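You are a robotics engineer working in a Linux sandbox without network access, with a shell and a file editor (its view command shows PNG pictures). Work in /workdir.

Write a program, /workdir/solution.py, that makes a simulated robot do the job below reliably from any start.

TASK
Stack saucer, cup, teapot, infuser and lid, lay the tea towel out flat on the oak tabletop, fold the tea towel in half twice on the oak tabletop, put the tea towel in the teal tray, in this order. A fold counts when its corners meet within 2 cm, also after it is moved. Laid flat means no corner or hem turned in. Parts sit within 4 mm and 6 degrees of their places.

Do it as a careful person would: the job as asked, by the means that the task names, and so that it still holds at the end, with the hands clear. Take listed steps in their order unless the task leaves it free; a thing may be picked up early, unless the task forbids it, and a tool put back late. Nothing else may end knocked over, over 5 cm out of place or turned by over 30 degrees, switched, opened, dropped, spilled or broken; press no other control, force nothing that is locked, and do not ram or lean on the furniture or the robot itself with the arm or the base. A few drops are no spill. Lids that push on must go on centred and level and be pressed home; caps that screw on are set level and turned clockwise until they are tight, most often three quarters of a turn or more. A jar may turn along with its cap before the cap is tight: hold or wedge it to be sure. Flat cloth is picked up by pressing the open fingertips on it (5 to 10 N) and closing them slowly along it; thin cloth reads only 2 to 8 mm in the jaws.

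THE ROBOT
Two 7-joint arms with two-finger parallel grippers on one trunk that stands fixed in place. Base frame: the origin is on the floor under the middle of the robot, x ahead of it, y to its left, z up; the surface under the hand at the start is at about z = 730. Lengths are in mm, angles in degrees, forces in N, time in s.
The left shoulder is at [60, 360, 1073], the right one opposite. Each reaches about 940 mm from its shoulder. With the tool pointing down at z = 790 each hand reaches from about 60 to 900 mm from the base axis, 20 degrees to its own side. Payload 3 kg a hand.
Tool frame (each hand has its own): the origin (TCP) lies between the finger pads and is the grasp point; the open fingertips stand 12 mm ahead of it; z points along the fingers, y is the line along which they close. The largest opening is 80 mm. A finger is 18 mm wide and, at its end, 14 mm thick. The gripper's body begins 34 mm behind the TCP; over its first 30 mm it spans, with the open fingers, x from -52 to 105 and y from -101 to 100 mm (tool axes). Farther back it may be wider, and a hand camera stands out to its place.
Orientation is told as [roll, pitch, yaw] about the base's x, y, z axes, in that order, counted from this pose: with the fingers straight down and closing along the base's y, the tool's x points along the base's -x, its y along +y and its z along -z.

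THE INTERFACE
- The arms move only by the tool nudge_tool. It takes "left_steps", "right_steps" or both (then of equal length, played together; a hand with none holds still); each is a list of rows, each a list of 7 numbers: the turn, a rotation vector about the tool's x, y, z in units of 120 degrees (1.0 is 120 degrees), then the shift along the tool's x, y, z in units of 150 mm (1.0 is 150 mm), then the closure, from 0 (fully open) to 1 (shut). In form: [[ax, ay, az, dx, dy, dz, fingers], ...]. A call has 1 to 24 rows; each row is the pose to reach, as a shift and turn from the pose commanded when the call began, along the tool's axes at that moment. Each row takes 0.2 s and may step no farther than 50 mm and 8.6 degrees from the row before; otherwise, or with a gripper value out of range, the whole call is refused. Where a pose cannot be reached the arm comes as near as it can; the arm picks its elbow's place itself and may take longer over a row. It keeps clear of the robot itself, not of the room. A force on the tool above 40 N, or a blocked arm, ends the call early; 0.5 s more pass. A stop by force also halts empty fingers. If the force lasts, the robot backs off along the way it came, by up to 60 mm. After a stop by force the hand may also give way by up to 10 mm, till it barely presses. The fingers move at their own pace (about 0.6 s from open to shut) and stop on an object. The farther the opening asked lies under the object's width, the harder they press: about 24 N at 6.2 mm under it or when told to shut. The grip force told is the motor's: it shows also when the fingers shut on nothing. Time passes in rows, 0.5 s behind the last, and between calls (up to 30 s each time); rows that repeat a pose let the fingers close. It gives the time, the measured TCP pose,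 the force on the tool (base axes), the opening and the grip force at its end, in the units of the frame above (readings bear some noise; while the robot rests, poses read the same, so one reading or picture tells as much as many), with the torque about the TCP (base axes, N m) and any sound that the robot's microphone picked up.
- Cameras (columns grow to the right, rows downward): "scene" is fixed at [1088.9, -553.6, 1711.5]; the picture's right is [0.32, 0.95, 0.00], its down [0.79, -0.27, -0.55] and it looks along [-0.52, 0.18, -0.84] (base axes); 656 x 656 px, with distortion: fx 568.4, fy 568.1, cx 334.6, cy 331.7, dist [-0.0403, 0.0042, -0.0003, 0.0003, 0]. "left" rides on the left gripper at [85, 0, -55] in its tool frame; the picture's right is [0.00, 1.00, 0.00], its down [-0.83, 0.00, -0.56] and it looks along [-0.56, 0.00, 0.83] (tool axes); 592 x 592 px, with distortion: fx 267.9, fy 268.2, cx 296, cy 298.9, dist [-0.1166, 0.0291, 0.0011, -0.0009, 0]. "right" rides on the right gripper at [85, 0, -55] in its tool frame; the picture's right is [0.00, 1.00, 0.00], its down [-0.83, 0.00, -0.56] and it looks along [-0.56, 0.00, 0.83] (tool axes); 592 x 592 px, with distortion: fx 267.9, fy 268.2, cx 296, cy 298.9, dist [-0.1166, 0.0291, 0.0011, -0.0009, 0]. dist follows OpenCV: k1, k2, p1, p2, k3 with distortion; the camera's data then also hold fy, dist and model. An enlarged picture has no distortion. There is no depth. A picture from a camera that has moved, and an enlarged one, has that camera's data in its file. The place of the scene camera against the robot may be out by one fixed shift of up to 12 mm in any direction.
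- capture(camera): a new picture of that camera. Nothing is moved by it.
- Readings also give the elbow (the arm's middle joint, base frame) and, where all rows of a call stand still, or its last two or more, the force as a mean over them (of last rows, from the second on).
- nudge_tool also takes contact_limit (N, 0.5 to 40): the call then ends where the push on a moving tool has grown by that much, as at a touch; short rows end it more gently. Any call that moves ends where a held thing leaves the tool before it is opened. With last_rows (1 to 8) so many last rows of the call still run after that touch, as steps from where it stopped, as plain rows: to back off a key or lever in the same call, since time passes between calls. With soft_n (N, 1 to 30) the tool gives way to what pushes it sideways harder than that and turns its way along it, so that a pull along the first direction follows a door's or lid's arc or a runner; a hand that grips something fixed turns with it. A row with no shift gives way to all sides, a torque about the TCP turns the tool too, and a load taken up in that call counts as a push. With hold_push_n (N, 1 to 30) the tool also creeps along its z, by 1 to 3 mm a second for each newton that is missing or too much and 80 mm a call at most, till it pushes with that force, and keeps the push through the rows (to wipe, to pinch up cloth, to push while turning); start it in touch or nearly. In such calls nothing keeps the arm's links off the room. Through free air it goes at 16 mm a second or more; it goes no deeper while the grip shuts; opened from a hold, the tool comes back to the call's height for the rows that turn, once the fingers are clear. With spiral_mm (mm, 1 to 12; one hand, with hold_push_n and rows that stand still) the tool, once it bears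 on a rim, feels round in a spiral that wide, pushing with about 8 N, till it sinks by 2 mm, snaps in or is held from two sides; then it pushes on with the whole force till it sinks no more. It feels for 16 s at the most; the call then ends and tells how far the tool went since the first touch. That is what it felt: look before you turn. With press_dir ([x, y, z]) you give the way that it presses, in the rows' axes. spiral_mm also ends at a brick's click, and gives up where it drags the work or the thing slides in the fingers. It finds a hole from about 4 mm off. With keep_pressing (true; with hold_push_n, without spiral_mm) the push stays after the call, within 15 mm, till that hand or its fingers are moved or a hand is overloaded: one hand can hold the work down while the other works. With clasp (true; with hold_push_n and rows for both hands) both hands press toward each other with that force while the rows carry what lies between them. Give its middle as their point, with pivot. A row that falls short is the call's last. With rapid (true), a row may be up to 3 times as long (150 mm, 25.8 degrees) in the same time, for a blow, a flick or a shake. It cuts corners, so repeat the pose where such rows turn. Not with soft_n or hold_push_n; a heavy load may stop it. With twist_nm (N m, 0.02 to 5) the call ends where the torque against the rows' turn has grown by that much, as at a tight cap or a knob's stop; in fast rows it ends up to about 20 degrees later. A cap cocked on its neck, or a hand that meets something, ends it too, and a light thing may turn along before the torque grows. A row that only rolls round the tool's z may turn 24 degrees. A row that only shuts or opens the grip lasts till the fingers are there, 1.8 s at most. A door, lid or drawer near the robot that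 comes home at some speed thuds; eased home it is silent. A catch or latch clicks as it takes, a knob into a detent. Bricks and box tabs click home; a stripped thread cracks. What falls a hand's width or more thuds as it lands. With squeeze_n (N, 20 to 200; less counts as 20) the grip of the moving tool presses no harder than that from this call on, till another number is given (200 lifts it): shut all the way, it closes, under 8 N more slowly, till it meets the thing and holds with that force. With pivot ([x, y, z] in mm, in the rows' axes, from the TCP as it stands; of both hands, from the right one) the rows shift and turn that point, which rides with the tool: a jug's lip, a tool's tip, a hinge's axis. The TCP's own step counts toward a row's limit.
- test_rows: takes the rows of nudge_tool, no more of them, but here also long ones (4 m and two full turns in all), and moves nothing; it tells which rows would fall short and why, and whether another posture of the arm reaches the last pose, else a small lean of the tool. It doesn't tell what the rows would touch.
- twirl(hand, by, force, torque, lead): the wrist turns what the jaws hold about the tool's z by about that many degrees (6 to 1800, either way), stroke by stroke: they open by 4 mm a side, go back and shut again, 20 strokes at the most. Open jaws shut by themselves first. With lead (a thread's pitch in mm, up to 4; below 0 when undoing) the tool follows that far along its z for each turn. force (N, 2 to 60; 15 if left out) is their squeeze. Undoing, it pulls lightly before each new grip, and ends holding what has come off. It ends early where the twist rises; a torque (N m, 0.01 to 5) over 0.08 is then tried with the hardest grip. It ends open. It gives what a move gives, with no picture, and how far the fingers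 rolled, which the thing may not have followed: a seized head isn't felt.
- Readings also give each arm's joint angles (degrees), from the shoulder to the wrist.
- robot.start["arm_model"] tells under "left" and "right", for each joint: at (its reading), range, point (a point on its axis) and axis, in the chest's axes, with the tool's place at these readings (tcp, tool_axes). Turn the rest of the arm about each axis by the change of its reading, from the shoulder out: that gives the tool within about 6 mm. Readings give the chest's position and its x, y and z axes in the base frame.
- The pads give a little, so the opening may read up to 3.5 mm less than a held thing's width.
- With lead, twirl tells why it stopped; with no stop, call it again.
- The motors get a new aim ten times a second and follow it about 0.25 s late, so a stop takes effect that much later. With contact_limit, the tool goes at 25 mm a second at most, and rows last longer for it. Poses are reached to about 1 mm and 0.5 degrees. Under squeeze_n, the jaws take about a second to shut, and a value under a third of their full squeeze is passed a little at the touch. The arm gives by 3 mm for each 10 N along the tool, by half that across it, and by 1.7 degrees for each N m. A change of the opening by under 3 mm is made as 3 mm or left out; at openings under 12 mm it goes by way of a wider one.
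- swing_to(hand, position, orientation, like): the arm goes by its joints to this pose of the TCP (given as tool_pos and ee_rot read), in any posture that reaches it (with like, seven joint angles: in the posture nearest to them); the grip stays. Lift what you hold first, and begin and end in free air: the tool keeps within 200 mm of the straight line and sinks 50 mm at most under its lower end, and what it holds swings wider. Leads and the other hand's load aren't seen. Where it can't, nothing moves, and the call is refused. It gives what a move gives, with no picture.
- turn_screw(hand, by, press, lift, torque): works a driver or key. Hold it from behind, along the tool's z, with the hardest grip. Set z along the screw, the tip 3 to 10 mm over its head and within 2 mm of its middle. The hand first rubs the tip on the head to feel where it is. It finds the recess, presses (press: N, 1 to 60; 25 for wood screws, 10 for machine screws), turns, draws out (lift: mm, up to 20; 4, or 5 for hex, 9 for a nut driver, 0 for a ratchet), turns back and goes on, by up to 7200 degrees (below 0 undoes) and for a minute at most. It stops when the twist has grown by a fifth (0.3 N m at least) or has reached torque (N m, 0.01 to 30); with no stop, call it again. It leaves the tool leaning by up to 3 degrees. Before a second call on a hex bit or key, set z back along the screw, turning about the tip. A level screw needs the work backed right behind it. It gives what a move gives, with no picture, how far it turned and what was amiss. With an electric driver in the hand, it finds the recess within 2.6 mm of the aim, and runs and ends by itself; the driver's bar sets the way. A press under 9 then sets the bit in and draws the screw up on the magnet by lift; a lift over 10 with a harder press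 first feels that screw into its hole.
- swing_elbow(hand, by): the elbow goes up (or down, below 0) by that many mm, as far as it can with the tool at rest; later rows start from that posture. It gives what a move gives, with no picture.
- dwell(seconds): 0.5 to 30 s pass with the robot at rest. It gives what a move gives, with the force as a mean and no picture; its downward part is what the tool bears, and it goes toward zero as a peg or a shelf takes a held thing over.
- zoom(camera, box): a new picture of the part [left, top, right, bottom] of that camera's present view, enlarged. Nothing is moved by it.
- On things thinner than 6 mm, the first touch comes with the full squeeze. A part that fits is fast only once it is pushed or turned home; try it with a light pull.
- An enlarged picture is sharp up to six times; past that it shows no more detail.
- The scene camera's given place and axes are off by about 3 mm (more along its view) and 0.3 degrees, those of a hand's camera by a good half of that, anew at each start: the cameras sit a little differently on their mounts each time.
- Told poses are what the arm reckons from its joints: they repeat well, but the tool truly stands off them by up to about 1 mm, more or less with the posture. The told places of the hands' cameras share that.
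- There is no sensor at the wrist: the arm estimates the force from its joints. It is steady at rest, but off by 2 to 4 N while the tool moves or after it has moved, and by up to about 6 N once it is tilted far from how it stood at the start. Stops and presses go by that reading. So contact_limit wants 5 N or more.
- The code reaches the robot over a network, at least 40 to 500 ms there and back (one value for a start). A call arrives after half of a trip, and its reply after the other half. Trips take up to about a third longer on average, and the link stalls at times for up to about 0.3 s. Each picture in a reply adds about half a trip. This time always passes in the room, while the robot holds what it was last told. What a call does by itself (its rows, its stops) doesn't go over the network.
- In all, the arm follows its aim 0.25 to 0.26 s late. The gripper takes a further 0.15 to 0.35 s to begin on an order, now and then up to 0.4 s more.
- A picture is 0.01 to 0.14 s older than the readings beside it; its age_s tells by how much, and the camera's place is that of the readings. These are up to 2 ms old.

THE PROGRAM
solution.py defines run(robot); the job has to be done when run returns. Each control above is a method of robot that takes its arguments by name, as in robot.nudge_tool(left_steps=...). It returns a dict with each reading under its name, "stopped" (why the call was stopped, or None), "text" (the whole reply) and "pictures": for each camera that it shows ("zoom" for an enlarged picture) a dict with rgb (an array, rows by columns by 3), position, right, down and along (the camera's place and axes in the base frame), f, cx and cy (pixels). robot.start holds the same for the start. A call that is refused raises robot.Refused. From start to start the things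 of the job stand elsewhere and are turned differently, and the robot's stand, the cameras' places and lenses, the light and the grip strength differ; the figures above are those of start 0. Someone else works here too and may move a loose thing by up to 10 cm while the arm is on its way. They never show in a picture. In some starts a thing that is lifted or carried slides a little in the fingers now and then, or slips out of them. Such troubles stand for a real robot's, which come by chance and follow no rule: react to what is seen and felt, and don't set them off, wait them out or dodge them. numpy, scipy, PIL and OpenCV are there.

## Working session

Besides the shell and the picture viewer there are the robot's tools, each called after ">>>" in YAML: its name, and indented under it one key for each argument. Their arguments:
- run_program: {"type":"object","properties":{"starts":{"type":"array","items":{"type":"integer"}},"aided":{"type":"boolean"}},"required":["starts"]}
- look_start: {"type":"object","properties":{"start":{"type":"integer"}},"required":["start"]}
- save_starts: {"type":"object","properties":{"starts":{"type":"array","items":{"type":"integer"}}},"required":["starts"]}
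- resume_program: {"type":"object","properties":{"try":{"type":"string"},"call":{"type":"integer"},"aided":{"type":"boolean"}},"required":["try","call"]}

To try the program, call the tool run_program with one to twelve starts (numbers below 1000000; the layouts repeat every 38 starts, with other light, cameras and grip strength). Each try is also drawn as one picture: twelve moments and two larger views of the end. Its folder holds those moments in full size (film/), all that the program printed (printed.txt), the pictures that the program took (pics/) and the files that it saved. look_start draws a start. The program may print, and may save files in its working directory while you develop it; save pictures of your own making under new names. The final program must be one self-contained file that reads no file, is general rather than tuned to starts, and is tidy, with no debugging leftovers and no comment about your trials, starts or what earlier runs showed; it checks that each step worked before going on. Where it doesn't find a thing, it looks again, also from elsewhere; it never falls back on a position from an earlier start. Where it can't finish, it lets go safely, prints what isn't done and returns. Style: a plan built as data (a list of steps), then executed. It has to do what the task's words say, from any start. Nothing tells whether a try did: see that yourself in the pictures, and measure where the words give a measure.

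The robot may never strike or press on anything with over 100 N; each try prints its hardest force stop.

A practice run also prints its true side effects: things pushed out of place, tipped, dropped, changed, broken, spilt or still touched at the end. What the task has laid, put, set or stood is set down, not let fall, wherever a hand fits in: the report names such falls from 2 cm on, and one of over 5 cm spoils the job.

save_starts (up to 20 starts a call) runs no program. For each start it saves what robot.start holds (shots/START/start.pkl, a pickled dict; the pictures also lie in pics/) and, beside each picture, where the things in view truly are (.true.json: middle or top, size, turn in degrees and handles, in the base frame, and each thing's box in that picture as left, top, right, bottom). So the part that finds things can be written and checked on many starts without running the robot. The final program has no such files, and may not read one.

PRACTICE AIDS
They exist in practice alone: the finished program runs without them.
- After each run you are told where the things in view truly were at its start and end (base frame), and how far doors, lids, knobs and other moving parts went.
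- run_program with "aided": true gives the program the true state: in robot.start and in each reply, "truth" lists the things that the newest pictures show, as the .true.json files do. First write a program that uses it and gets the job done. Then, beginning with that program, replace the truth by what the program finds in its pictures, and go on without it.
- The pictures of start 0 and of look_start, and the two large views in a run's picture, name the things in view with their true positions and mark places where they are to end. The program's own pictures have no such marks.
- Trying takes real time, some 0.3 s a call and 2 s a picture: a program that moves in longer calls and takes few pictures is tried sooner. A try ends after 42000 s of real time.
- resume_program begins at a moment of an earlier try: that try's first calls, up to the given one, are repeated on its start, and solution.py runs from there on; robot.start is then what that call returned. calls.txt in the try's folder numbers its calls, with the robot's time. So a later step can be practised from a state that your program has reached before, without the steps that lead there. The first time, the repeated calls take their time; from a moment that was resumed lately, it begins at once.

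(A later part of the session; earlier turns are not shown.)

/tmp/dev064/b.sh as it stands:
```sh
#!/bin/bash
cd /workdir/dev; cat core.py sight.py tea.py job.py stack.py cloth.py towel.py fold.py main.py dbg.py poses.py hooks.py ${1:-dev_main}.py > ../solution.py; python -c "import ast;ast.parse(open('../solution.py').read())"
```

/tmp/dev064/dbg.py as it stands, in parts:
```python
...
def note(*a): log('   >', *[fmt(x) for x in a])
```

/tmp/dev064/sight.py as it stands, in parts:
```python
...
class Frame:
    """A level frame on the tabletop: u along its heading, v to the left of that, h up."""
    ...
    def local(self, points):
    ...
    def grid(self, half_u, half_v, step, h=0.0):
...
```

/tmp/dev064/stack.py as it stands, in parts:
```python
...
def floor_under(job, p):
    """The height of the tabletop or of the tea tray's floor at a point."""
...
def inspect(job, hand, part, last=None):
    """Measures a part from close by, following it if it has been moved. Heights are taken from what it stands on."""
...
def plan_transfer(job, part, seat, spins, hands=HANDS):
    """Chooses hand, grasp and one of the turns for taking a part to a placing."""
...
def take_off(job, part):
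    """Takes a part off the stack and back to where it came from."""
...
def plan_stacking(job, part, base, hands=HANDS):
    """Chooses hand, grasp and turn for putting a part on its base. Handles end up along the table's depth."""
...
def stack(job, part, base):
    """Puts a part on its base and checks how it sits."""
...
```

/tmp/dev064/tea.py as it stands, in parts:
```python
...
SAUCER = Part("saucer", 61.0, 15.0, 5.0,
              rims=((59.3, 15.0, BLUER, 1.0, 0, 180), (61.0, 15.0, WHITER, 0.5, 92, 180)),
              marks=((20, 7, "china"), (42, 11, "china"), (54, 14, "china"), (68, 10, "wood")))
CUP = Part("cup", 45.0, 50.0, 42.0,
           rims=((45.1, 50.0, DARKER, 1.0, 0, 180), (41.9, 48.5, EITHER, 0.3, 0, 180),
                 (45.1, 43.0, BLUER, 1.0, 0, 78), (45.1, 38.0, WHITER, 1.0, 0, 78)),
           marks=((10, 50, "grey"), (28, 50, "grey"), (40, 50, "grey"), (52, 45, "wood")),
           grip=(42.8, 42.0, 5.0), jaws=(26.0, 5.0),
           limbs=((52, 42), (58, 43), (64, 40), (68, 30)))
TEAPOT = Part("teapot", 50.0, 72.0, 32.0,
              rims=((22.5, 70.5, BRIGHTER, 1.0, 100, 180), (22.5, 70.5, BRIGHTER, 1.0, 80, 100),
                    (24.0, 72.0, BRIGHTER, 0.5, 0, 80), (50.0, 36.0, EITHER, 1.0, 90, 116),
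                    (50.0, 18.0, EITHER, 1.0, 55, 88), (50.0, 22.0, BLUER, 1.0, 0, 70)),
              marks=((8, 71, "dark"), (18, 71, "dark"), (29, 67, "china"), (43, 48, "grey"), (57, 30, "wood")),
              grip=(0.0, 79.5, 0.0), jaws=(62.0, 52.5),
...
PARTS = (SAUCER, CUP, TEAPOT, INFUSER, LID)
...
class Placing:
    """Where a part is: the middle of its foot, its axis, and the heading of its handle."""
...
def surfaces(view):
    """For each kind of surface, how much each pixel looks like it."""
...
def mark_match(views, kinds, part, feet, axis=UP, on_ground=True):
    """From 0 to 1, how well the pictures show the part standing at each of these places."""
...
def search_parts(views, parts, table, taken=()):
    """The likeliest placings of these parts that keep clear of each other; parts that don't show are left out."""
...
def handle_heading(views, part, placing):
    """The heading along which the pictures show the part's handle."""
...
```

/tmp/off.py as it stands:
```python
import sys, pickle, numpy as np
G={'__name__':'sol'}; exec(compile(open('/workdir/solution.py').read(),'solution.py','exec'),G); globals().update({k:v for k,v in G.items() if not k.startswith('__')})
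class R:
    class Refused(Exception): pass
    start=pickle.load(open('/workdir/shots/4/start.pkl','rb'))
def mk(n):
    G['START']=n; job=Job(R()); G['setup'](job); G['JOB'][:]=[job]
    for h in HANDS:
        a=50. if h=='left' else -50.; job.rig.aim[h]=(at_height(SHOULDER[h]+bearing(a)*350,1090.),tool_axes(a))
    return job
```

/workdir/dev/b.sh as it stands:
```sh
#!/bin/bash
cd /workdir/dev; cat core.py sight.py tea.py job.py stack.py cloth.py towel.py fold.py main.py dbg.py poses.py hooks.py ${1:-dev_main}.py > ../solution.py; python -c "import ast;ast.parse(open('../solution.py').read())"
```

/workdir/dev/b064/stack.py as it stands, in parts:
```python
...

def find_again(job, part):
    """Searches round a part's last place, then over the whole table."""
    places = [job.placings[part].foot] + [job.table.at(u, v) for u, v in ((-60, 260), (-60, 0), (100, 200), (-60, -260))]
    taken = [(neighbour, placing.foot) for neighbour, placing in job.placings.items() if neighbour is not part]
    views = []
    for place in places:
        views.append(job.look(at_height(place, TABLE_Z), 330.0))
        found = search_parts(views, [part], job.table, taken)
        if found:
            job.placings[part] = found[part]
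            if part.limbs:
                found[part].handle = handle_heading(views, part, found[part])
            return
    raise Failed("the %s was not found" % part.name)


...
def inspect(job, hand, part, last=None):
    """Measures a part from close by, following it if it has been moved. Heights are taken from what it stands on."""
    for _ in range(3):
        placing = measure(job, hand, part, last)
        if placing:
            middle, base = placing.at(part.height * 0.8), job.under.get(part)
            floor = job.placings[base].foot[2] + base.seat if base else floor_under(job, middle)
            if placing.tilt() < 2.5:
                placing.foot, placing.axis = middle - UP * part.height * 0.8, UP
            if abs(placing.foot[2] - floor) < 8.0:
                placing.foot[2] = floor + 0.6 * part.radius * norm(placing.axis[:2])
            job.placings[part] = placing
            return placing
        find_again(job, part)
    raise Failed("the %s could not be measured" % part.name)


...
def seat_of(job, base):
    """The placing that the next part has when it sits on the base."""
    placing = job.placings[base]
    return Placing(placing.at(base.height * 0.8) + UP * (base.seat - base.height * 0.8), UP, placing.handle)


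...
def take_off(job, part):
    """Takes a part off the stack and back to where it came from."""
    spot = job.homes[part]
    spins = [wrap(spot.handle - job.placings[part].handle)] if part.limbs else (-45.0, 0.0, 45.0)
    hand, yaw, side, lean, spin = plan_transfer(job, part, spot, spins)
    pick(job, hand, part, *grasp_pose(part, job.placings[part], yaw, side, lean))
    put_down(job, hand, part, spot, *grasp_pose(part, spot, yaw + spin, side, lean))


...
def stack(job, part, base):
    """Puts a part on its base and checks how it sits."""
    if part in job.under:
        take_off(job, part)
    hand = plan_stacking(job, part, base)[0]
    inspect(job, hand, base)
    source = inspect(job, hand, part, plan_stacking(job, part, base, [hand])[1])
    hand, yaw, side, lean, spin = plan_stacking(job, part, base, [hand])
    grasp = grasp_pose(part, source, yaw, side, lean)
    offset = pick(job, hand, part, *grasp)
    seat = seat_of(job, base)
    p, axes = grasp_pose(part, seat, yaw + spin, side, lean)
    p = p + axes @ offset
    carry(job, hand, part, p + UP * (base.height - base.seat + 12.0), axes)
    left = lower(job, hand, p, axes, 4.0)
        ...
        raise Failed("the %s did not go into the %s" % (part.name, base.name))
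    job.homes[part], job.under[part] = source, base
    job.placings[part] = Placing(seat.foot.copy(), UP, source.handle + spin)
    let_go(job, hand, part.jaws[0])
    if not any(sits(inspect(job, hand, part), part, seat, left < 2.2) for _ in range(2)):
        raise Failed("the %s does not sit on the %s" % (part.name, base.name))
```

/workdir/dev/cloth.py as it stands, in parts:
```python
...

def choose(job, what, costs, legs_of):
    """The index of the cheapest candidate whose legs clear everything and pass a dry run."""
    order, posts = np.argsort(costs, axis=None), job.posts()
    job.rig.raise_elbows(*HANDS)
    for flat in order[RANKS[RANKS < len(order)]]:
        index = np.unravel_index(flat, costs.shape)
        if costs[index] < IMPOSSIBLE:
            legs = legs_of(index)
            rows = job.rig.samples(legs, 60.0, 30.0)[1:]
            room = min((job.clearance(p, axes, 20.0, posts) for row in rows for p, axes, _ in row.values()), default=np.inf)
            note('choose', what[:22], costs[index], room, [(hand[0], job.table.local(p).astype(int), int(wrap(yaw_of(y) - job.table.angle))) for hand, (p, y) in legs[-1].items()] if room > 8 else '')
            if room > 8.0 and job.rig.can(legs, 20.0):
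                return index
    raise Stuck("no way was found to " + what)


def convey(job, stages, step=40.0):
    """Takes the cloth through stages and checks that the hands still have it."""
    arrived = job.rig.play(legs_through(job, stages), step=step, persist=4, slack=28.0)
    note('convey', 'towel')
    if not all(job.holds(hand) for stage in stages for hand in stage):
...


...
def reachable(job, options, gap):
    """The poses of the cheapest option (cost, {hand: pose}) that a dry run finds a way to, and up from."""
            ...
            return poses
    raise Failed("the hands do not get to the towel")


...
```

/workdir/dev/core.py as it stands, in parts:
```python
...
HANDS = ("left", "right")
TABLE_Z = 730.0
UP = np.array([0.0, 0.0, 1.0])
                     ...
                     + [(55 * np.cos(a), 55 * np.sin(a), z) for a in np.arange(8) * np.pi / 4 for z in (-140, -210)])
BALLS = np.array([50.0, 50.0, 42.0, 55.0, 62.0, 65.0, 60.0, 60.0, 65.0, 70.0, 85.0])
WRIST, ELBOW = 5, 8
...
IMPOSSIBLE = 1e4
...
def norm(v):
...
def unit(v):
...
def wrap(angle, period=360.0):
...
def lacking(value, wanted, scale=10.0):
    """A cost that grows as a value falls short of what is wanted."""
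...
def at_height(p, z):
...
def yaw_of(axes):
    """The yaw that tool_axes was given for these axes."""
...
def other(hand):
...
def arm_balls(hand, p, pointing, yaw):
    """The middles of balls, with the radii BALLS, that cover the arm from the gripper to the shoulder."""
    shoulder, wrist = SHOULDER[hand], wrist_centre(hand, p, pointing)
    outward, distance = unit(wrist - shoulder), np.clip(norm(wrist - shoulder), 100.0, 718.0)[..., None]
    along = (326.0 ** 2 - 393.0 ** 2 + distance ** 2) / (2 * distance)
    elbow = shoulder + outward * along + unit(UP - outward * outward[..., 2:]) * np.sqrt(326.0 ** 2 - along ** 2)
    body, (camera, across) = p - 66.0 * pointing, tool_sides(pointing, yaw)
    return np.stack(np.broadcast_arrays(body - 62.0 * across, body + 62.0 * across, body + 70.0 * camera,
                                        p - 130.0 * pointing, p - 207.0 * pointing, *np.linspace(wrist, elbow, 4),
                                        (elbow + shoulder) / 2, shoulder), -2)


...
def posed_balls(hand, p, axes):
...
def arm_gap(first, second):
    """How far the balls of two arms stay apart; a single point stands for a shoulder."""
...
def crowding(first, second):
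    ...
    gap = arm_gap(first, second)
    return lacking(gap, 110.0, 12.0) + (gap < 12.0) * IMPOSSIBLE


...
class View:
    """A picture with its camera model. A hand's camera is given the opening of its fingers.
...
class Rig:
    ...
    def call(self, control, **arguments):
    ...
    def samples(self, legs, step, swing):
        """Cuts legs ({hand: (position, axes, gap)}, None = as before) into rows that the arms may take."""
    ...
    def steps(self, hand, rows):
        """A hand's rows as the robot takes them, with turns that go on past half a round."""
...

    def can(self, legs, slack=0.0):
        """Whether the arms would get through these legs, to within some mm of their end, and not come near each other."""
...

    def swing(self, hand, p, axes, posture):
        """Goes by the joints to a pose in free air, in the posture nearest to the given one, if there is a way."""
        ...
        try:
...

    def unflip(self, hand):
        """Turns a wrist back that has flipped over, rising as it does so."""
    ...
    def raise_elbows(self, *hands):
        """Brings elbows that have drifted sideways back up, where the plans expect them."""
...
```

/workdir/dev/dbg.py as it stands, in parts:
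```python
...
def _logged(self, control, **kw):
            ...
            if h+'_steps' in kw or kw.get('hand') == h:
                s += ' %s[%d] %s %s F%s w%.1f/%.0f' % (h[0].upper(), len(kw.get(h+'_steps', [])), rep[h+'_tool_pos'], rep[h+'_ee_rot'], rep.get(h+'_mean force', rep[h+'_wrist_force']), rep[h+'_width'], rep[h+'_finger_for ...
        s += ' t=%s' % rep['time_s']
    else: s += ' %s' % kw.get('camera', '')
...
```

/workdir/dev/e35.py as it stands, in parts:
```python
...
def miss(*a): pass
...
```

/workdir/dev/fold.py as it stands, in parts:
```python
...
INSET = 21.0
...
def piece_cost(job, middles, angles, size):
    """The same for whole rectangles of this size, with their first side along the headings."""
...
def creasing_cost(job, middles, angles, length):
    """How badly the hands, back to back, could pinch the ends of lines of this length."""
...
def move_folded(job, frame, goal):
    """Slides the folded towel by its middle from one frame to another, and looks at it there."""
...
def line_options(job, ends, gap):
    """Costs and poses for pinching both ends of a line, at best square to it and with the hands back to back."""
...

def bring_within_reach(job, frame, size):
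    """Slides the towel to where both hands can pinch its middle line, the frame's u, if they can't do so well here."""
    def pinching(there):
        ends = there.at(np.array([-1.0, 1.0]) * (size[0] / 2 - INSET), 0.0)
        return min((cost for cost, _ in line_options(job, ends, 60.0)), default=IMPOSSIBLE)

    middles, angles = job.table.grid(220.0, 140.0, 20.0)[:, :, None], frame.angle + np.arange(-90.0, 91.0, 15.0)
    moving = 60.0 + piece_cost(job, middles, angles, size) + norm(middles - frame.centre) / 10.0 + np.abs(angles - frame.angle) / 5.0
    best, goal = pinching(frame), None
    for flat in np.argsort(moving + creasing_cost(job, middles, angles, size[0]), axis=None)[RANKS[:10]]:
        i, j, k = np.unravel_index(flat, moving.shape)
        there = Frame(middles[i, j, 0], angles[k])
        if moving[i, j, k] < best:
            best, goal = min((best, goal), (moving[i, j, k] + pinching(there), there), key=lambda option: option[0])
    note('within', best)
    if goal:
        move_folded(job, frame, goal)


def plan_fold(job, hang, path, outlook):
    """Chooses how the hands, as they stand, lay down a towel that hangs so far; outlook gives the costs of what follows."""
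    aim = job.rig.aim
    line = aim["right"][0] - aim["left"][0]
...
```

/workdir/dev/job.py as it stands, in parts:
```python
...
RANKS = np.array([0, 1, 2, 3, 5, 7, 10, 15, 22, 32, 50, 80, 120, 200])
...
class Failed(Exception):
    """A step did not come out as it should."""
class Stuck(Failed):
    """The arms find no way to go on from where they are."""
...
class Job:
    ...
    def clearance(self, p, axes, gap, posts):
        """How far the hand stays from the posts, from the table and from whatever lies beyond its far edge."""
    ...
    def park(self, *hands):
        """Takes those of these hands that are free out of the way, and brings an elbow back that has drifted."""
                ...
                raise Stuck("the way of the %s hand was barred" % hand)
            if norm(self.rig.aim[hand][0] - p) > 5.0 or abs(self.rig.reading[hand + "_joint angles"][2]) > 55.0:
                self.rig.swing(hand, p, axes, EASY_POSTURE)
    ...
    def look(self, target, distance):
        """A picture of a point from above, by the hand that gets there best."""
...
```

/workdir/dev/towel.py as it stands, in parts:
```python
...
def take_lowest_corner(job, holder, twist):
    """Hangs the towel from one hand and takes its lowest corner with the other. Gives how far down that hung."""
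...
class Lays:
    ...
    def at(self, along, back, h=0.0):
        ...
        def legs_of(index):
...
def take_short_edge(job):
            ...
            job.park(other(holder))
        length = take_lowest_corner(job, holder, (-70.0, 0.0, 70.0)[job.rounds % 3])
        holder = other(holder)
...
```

```bash
cd /workdir; cat > /tmp/sub.py <<'E'
def sub(f, old, new):
    s=open('/workdir/dev/'+f).read(); assert s.count(old)==1,(f,old,s.count(old)); open('/workdir/dev/'+f,'w').write(s.replace(old,new))
def cut(f, a, b, new):
    s=open('/workdir/dev/'+f).read(); i=s.index(a); j=s.index(b,i) if b else len(s); open('/workdir/dev/'+f,'w').write(s[:i]+new+s[j:])
E
python - <<'E'
exec(open('/tmp/sub.py').read())
cut('core.py','    def can(self','    def swing(self','''    def shortfall(self, legs):
        """How badly the arms would miss these legs: the mm by which one row falls short, thrice unless it is the last."""
        gaps = [arm_gap(*(posed_balls(hand, *row.get(hand, self.aim[hand])[:2]) for hand in HANDS))
                for row in [{}] + self.samples(legs, 60.0, 30.0)]
        if min(gaps) < min(-5.0, gaps[0] - 3.0):
            return np.inf
        rows = self.samples(legs, 1500.0, 200.0)[:24]
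        reply = self.call("test_rows", **{hand + "_steps": self.steps(hand, rows) for hand in rows[0]})
        misses = [re.match(r"row (\\d+) .*?short by ([\\d.]+)", str(reply[key])) for key in reply if "would fall short" in key]
        return sum((float(miss[2]) + 1.0) * (1 if int(miss[1]) == len(rows) else 3) if miss else np.inf for miss in misses)

    def can(self, legs):
        return self.shortfall(legs) == 0

''')
cut('cloth.py','def choose(','def convey(','''def choose(job, what, costs, legs_of):
    """The index of the cheapest candidate whose legs clear everything and pass a dry run, or nearly do."""
    order, posts, best = np.argsort(costs, axis=None), job.posts(), (IMPOSSIBLE, None)
    job.rig.raise_elbows(*HANDS)
    for flat in order[RANKS[RANKS < len(order)]]:
        index = np.unravel_index(flat, costs.shape)
        if costs[index] < best[0]:
            legs = legs_of(index)
            rows = job.rig.samples(legs, 60.0, 30.0)[1:]
            room = min((job.clearance(p, axes, 20.0, posts) for row in rows for p, axes, _ in row.values()), default=np.inf)
            short = job.rig.shortfall(legs) if room > 8.0 else np.inf
            note('choose', what[:22], costs[index], room, short, [(hand[0], job.table.local(p).astype(int), int(wrap(yaw_of(y) - job.table.angle))) for hand, (p, y) in legs[-1].items()] if short < 45 else '')
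            if short < 45.0 and costs[index] + 2.0 * short < best[0]:
                best = (costs[index] + 2.0 * short, index)
    if best[1] is None:
        raise Stuck("no way was found to " + what)
    return best[1]


''')
sub('core.py','65.0, 70.0, 85.0])','65.0, 70.0, 105.0])')
sub('core.py','''    return np.stack(np.broadcast_arrays(body - 62.0 * across, body + 62.0 * across, body + 70.0 * camera,
                                        p - 130.0 * pointing, p - 207.0 * pointing, *np.linspace(wrist, elbow, 4),
                                        (elbow + shoulder) / 2, shoulder), -2)''','''    forearm = np.linspace(wrist + 25.0 * unit(np.cross(UP, outward)), elbow, 4)
    return np.stack(np.broadcast_arrays(body - 62.0 * across, body + 62.0 * across, body + 70.0 * camera, p - 130.0 * pointing,
                                        p - 207.0 * pointing, *forearm, (elbow + shoulder) / 2, shoulder), -2)''')
sub('core.py','''that cover the arm from the gripper to the shoulder."""''','''that cover the arm from the gripper to the shoulder.

    The wrist's housing stands out to the arm's left.
    """''')
sub('core.py','lacking(gap, 110.0, 12.0) + (gap < 12.0) * IMPOSSIBLE','lacking(gap, 100.0, 12.0) + lacking(gap, 40.0, 3.0) + (gap < 5.0) * IMPOSSIBLE')
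cut('fold.py','def bring_within_reach','def plan_fold','''def bring_within_reach(job, frame, size):
    """Slides the towel to where both hands can pinch its middle line, the frame's u, if they can't do so well here."""
    middles, angles = job.table.grid(220.0, 140.0, 20.0)[:, :, None], frame.angle + np.arange(-90.0, 91.0, 15.0)
    moving = 60.0 + piece_cost(job, middles, angles, size) + norm(middles - frame.centre) / 10.0 + np.abs(angles - frame.angle) / 5.0
    order = np.argsort(moving + creasing_cost(job, middles, angles, size[0]), axis=None)[RANKS[:11]]
    places = [(0.0, frame)] + [(moving[i, j, k], Frame(middles[i, j, 0], angles[k])) for i, j, k in zip(*np.unravel_index(order, moving.shape))]
    options = []
    for cost, there in places:
        pinches = line_options(job, there.at(np.array([-1.0, 1.0]) * (size[0] / 2 - INSET), 0.0), 60.0)
        options += [(cost + min(more for more, _ in pinches), there, pinches)] if pinches else []
    for cost, there, pinches in sorted(options, key=lambda option: option[0]):
        with suppress(Stuck):
            reachable(job, sorted(pinches, key=lambda option: option[0])[:2], 60.0)
            break
    else:
        raise Failed("no place was found to fold the towel again")
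    note('within', cost, job.table.local(there.centre), there.angle - job.table.angle)
    if there is not frame:
        move_folded(job, frame, there)


''')
sub('cloth.py','''    raise Failed("the hands do not get to the towel")''','''    raise Stuck("the hands do not get to the towel")''')
sub('towel.py','''        length = take_lowest_corner(job, holder''','''        if job.rig.twisted(other(holder)):
            job.park(other(holder))
        length = take_lowest_corner(job, holder''')
sub('job.py','''abs(self.rig.reading[hand + "_joint angles"][2]) > 55.0''','''self.rig.twisted(hand)''')
sub('core.py','''    def unflip(self''','''    def twisted(self, hand):
        """Whether the upper arm has turned so far about itself that the elbow can't be counted on to stay up."""
        return abs(self.reading[hand + "_joint angles"][2]) > 60.0

    def unflip(self''')
sub('dbg.py','''rep[h+'_width'], rep[h+'_finger_force'])''','''rep[h+'_width'], rep[h+'_finger_force'])
                if len(kw.get(h+'_steps', [])) > 6 or control == 'swing_to': s += ' q' + str(np.round(rep[h+'_joint angles']).astype(int).tolist()).replace(' ', '')''')

# the stack: aim at the saucer's axis, and find a part that has come down on it
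sub('stack.py','''def find_again(job, part):
    """Searches round a part's last place, then over the whole table."""
    places = [job.placings[part].foot] + [job.table.at(u, v) for u, v in ((-60, 260), (-60, 0), (100, 200), (-60, -260))]
    taken = [(neighbour, placing.foot) for neighbour, placing in job.placings.items() if neighbour is not part]
    views = []
    for place in places:
        views.append(job.look(at_height(place, TABLE_Z), 330.0))
        found = search_parts(views, [part], job.table, taken)
        if found:
            job.placings[part] = found[part]
            if part.limbs:
                found[part].handle = handle_heading(views, part, found[part])
            return
    raise Failed("the %s was not found" % part.name)
''','''def search_stack(job, views, part):
    """The placing in which the pictures show a part in or on the one that it belongs on, if they do."""
    base = PARTS[PARTS.index(part) - 1]
    around = Frame(job.placings[base].foot, 0.0).grid(base.radius, base.radius, 2.0).reshape(-1, 3)
    feet = np.vstack([at_height(around, job.placings[base].foot[2] + h) for h in (base.seat, base.height)])
    match = mark_match(views, [surfaces(view) for view in views], part, feet, on_ground=False)
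    note('on stack', part, feet[np.argmax(match)], match.max())
    if part is SAUCER or match.max() < 0.6:
        return None
    job.under[part] = base
    return Placing(feet[match > 0.97 * match.max()].mean(0), UP)


def find_again(job, part):
    """Searches round a part's last place, then over the whole table, then on the stack."""
    places = [job.placings[part].foot] + [job.table.at(u, v) for u, v in ((-60, 260), (-60, 0), (100, 200), (-60, -260))]
    taken = [(neighbour, placing.foot) for neighbour, placing in job.placings.items() if neighbour is not part]
    views, found = [], None
    for place in places:
        views.append(job.look(at_height(place, TABLE_Z), 330.0))
        found = search_parts(views, [part], job.table, taken).get(part)
        if found:
            job.under.pop(part, None)
            break
    found = found or search_stack(job, views[:2], part)
    if not found:
        raise Failed("the %s was not found" % part.name)
    job.placings[part] = found
    if part.limbs:
        found.handle = handle_heading(views, part, found)
''')
sub('stack.py','''            floor = job.placings[base].foot[2] + base.seat if base else floor_under(job, middle)
''','''            floor = floor_under(job, middle)
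            if base:
                inside = norm((middle - job.placings[base].at(base.height))[:2]) < 14.0
                floor = job.placings[base].foot[2] + (base.seat if inside else base.height)
''')
sub('stack.py','''    spot = job.homes[part]
    spins = [wrap(spot.handle - job.placings[part].handle)] if part.limbs else (-45.0, 0.0, 45.0)
    hand, yaw, side, lean, spin = plan_transfer(job, part, spot, spins)
''','''    def plan(hands):
        return plan_transfer(job, part, spot, [wrap(spot.handle - job.placings[part].handle)] if part.limbs else (-45.0, 0.0, 45.0), hands)

    spot = job.homes[part]
    hand = plan(HANDS)[0]
    inspect(job, hand, part)
    hand, yaw, side, lean, spin = plan([hand])
''')
sub('stack.py','''    if part in job.under:
        take_off(job, part)
''','''    if part in job.under and part in job.homes:
        take_off(job, part)
''')
sub('stack.py','''    job.homes[part], job.under[part] = source, base
''','''    job.under[part] = base
''')
sub('stack.py','''    source = inspect(job, hand, part, plan_stacking(job, part, base, [hand])[1])
''','''    source = job.homes[part] = inspect(job, hand, part, plan_stacking(job, part, base, [hand])[1])
''')
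sub('stack.py','''    """The placing that the next part has when it sits on the base."""
    placing = job.placings[base]
    return Placing(placing.at(base.height * 0.8) + UP * (base.seat - base.height * 0.8), UP, placing.handle)
''','''    """The placing for the next part on the base, as near to the saucer's axis as the play of its seat allows."""
    placing = job.placings[base]
    middle = placing.at(base.height * 0.8)
    off = at_height(job.placings[SAUCER].foot - middle, 0.0)
    return Placing(middle + unit(off) * min(norm(off), 1.0) + UP * (base.seat - base.height * 0.8), UP, placing.handle)
''')
sub('stack.py','''        raise Failed("the %s does not sit on the %s" % (part.name, base.name))
''','''        raise Failed("the %s does not sit on the %s" % (part.name, base.name))
    shift = at_height(job.placings[part].foot - seat.foot, 0.0)
    for below in PARTS[:PARTS.index(part)] if norm(shift) > 3.0 else ():
        job.placings[below].foot += shift
''')
E
sed -n 14,36p dev/sight.py; bash dev/b.sh; cat > /tmp/o4.py <<'E'
exec(open('/tmp/off.py').read())
import cv2
def load(f):
    d=pickle.load(open(f,'rb')); pic=dict(d['pic'], rgb=cv2.imread(f[:-3]+'png')[...,::-1].copy())
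    v=View(pic, d['reading'].get(d['camera']+'_width'))
    if d.get('cast') is not None: v.tones-=d['cast']
    return v,d
job=mk(541); job.placings[CUP]=Placing(np.array([399.,88,739]),UP)
views=[load('/workdir/runs/064_start541/shots/%03d.pkl'%n)[0] for n in (64,67)]
pl=search_stack(job,views,TEAPOT); print(pl.foot, handle_heading(views,TEAPOT,pl))
E
python /tmp/o4.py
```

```text
class Frame:
    """A level frame on the tabletop: u along its heading, v to the left of that, h up."""

    def __init__(self, centre, angle):
        self.centre, self.angle = at_height(centre, TABLE_Z), float(angle)
        self.u, self.v = bearing(angle), bearing(angle + 90)

    def at(self, u, v, h=0.0):
        u, v, h = (np.asarray(x, float)[..., None] for x in (u, v, h))
        return self.centre + u * self.u + v * self.v + h * UP

    def local(self, points):
        return (np.asarray(points, float) - self.centre) @ np.array([self.u, self.v, UP]).T

    def outside(self, half, points):
        """How far points lie outside a rectangle of these half sizes round the frame's centre."""
        return (np.abs(self.local(points)[..., :2]) - half).max(-1)

    def grid(self, half_u, half_v, step, h=0.0):
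        u, v = (np.arange(-round(half / step), round(half / step) + 1) * step for half in (half_u, half_v))
        return self.at(*np.meshgrid(u, v, indexing="ij"), h)


   > on stack teapot [415.0, 116.0, 789.0] 0.85
[417.28571429 116.57142857 789.        ] 30.0
```

```bash
cd /workdir; ls; wc -l dev/*.py | tail -40; bash dev/b.sh; cd /tmp; timeout 300 python /workdir/dev/mock.py 3 | tail -20
```

```text
dev
old
pics
runs
shots
solution.py
start0
view
    60 dev/lib0.py
    11 dev/m1.py
    21 dev/m2.py
    54 dev/main.py
    95 dev/mock.py
    10 dev/mont.py
    30 dev/p1.py
     9 dev/p10.py
    10 dev/p11.py
    14 dev/p12.py
    16 dev/p13.py
     8 dev/p14.py
     9 dev/p15.py
    23 dev/p2.py
    25 dev/p3.py
    10 dev/p4.py
     9 dev/p5.py
    18 dev/p6.py
    18 dev/p7.py
     9 dev/p8.py
    16 dev/p9.py
    25 dev/plan1.py
    11 dev/plan2.py
     9 dev/plan3.py
    23 dev/poses.py
    11 dev/show.py
   128 dev/sight.py
   261 dev/stack.py
    22 dev/summ.py
    17 dev/summ2.py
   192 dev/tea.py
    25 dev/top.py
   538 dev/towel.py
   410 dev/towel_061.py
    82 dev/towel_oldfold.py
    18 dev/tv.py
    49 dev/x27.py
    60 dev/x28.py
    58 dev/x29.py
  5662 total
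   > FAILED lay the tea towel out flat a corner or hem of the towel is turned in 297.60
3 state put_away sim s 491 calls 271 cpu 24
```

```bash
cd /workdir; cat dev/b.sh; wc -l dev/{core,sight,tea,job,stack,cloth,towel,fold,main,dbg,poses,hooks,dev_main}.py; cat dev/main.py dev/dbg.py dev/hooks.py dev/dev_main.py
```

```text
#!/bin/bash
cd /workdir/dev; cat core.py sight.py tea.py job.py stack.py cloth.py towel.py fold.py main.py dbg.py poses.py hooks.py ${1:-dev_main}.py > ../solution.py; python -c "import ast;ast.parse(open('../solution.py').read())"
   413 dev/core.py
   128 dev/sight.py
   192 dev/tea.py
   224 dev/job.py
   261 dev/stack.py
   436 dev/cloth.py
   538 dev/towel.py
   237 dev/fold.py
    54 dev/main.py
    72 dev/dbg.py
    23 dev/poses.py
    23 dev/hooks.py
     6 dev/dev_main.py
  2607 total


# ---------------------------------------------------------------- the plan

@dataclass
class Step:
    """What is to be done, by which action, how often it may be tried, and how many steps to go back if it fails."""
    what: str
    action: object
    tries: int
    back: int = 0


PLAN = [
    Step("find the table and the things on it", survey, 2),
    Step("stand the cup on the saucer", partial(stack, part=CUP, base=SAUCER), 4),
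    Step("stand the teapot on the cup", partial(stack, part=TEAPOT, base=CUP), 4),
    Step("put the infuser in the teapot", partial(stack, part=INFUSER, base=TEAPOT), 4),
    Step("put the lid on the infuser", partial(stack, part=LID, base=INFUSER), 4),
    Step("find where the teal tray leaves room", see_tray, 1),
    Step("lay the tea towel out flat", lay_flat, 16),
    Step("fold the tea towel in half", fold_across, 5, back=1),
    Step("fold the tea towel in half again", fold_again, 4, back=2),
    Step("put the tea towel in the teal tray", put_away, 3, back=3),
]


def leave(job):
    """Sets down whatever the hands still hold and takes them clear."""
    for action in (set_down_cloth, lambda job: job.park("left"), lambda job: job.park("right")):
        try:
            action(job)
        except (Failed, job.rig.robot.Refused) as failure:
            print("While leaving:", failure)


def run(robot):
    job, index, tries = Job(robot), 0, [0] * len(PLAN)
    begin(job)
    while index < len(PLAN) and tries[index] < PLAN[index].tries and go_on(job, PLAN[index]):
        step = PLAN[index]
        tries[index] += 1
        try:
            step.action(job)
            index = again(job, index + 1, tries)
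        except Exception as failure:
            note('FAILED', step.what, failure, job.rig.reading['time_s']); crash(failure)
            job.failures.append(failure)
            if isinstance(failure, Lost):
                break
            index -= step.back
    leave(job)
    for step in PLAN[index:]:
        print("Not done:", step.what)


# ---- development only
import os, pickle, re, sys
START = int(re.search(r'start(\d+)', os.getcwd()).group(1)) if re.search(r'start(\d+)', os.getcwd()) else -1
LOG = open('log.txt', 'a', buffering=1) if START >= 0 else sys.stdout
TRUTH = {}
JOB = []
NCALL = [0]
def log(*a): print(*a, file=LOG)
def r1(v): return np.round(np.asarray(v, float), 1).tolist()
STD = ('time_s', 'left_', 'right_', 'chest', 'left joints', 'right joints')
_call = Rig.call
def _logged(self, control, **kw):
    t = time.time()
    if not TRUTH:
        for th in self.robot.start.get('truth') or []: TRUTH[th['name']] = th
    rep = _call(self, control, **kw); NCALL[0] += 1
    for th in rep.get('truth') or []: TRUTH[th['name']] = th
    s = '#%d %s' % (NCALL[0], control)
    if control in ('nudge_tool', 'swing_to', 'dwell'):
        for h in HANDS:
            if h+'_steps' in kw or kw.get('hand') == h:
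                s += ' %s[%d] %s %s F%s w%.1f/%.0f' % (h[0].upper(), len(kw.get(h+'_steps', [])), rep[h+'_tool_pos'], rep[h+'_ee_rot'], rep.get(h+'_mean force', rep[h+'_wrist_force']), rep[h+'_width'], rep[h+'_finger_force'])
                if len(kw.get(h+'_steps', [])) > 6 or control == 'swing_to': s += ' q' + str(np.round(rep[h+'_joint angles']).astype(int).tolist()).replace(' ', '')
        s += ' t=%s' % rep['time_s']
    else: s += ' %s' % kw.get('camera', '')
    if control == 'test_rows' and not any('would fall' in k for k in rep): return rep
    if control in ('capture', 'zoom'):
        pic = list(rep['pictures'].values())[0]
        os.makedirs('shots', exist_ok=True)
        cv2.imwrite('shots/%03d.png' % NCALL[0], np.asarray(pic['rgb'])[..., ::-1])
        pickle.dump(dict(pic={k: v for k, v in pic.items() if k != 'rgb'}, truth=dict(TRUTH), camera=kw['camera'], control=control,
                         cast=self.cast.get(kw['camera']), reading={k: v for k, v in self.reading.items() if k not in ('pictures', 'text', 'truth', 'arm_model')}), open('shots/%03d.pkl' % NCALL[0], 'wb'))
    extra = [l for l in rep.get('text', '').split('\n') if l and not l.startswith(STD)] if control not in ('capture', 'zoom') else []
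    log(s, 'real=%.0f' % (time.time()-t), ('STOP ' + str(rep['stopped'])) if rep.get('stopped') else '', *[e for e in extra if e != rep.get('stopped')])
    return rep
Rig.call = _logged
def truth(rig, name):
    if not TRUTH:
        for th in rig.robot.start.get('truth') or []: TRUTH[th['name']] = th
    return TRUTH[name]
def corners(rig, say=True):
    t = truth(rig, 'tea towel'); C = np.array(t['own_corners'])
    if say: log('   towel', C.astype(int).tolist(), t['lies_open'], t['top_z'], 'sides', [int(norm(C[i]-C[(i+1) % 4])) for i in range(4)])
    return C

NAMES = dict(saucer='blue-rimmed saucer', cup='wide teacup', teapot='little teapot', infuser='tea infuser', lid='teapot lid')
def fmt(a):
    if isinstance(a, Part):
        t = TRUTH.get(NAMES[a.name])
        if not t: return a.name
        c = np.array(t['centre'], float)-(14*bearing(t['yaw']) if a is CUP else 0)
        return '%s[true %s y%d t%d]' % (a.name, r1(c), t['yaw'], t['tilt'])
    if isinstance(a, Placing): return 'foot%s tilt%s h%.0f' % (r1(a.foot), r1(np.degrees(a.axis[:2])), a.handle)
    if isinstance(a, Frame): return 'frame%s %.1f' % (r1(a.centre[:2]), a.angle)
    if isinstance(a, View): return ''
    if isinstance(a, Outline): return 'outline(%.0f%% sure %.2f)' % (a.area/TOWEL.prod()*100, a.sure.mean())
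    if isinstance(a, str) and a == 'towel':
        t = TRUTH.get('tea towel')
        if not t or not JOB or not JOB[0].table: return a
        return 'TRUE%s %s' % (str([np.round(JOB[0].table.local(c)).astype(int).tolist() for c in t['own_corners']]).replace(' ', ''), t['lies_open'])
    if isinstance(a, str) and a == 'low' and 'tea towel' in TRUTH:
        C = np.array(TRUTH['tea towel']['own_corners']); i = np.argsort(C[:, 2]); return 'LOW%d%s next+%d' % (i[0], str(C[i[0]].astype(int).tolist()).replace(' ', ''), C[i[1], 2] - C[i[0], 2])
    if isinstance(a, str) and a == 'held' and 'tea towel' in TRUTH:
        C = np.array(TRUTH['tea towel']['own_corners']); rig = JOB[0].rig
        return ' '.join('%s:c%d@%d' % (h[0], np.argmin(norm(C - rig.pose(h)[0])), norm(C - rig.pose(h)[0]).min()) for h in HANDS) + ' sides' + str([int(norm(C[i] - C[(i + 1) % 4])) for i in range(4)]).replace(' ', '')
    if isinstance(a, (float, np.floating)): return '%.2f' % a
    if isinstance(a, np.ndarray): return str(r1(a))
    if isinstance(a, (tuple, list)): return '(' + ' '.join(fmt(x) for x in a) + ')'
    return str(a)
def note(*a): log('   >', *[fmt(x) for x in a])

WALL = time.time()
CAP = [55, 75]
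CYCLE = [0]
LOOP = True
def begin(job): JOB.append(job); vary()
def go_on(job, step):
    note('STEP', step.what, job.rig.reading['time_s'], int(time.time() - WALL))
    return time.time() - WALL < CAP[step.action is not lay_flat] * 60
def study(job): pass
def crash(failure):
    if not isinstance(failure, Failed):
        import traceback; log(traceback.format_exc())
def vary():
    global SCOOP, SCOOP_IN
    b = (START + CYCLE[0]) % 2
    SCOOP, SCOOP_IN = (replace(SCOOP, gap=46.0, narrow=18.0), 11.0) if b else (replace(SCOOP, gap=60.0, narrow=22.0), 18.0)
    note('VARIANT', 'AB'[b])
def again(job, index, tries):
    if index == len(PLAN) and LOOP and START >= 0:
        note('DONE', job.rig.reading['time_s']); CYCLE[0] += 1; vary(); tries[:] = [0] * len(PLAN)
        return 6
    return index

_run = run
def run(robot):
    try: _run(robot)
    except Exception:
        import traceback; log(traceback.format_exc())
```

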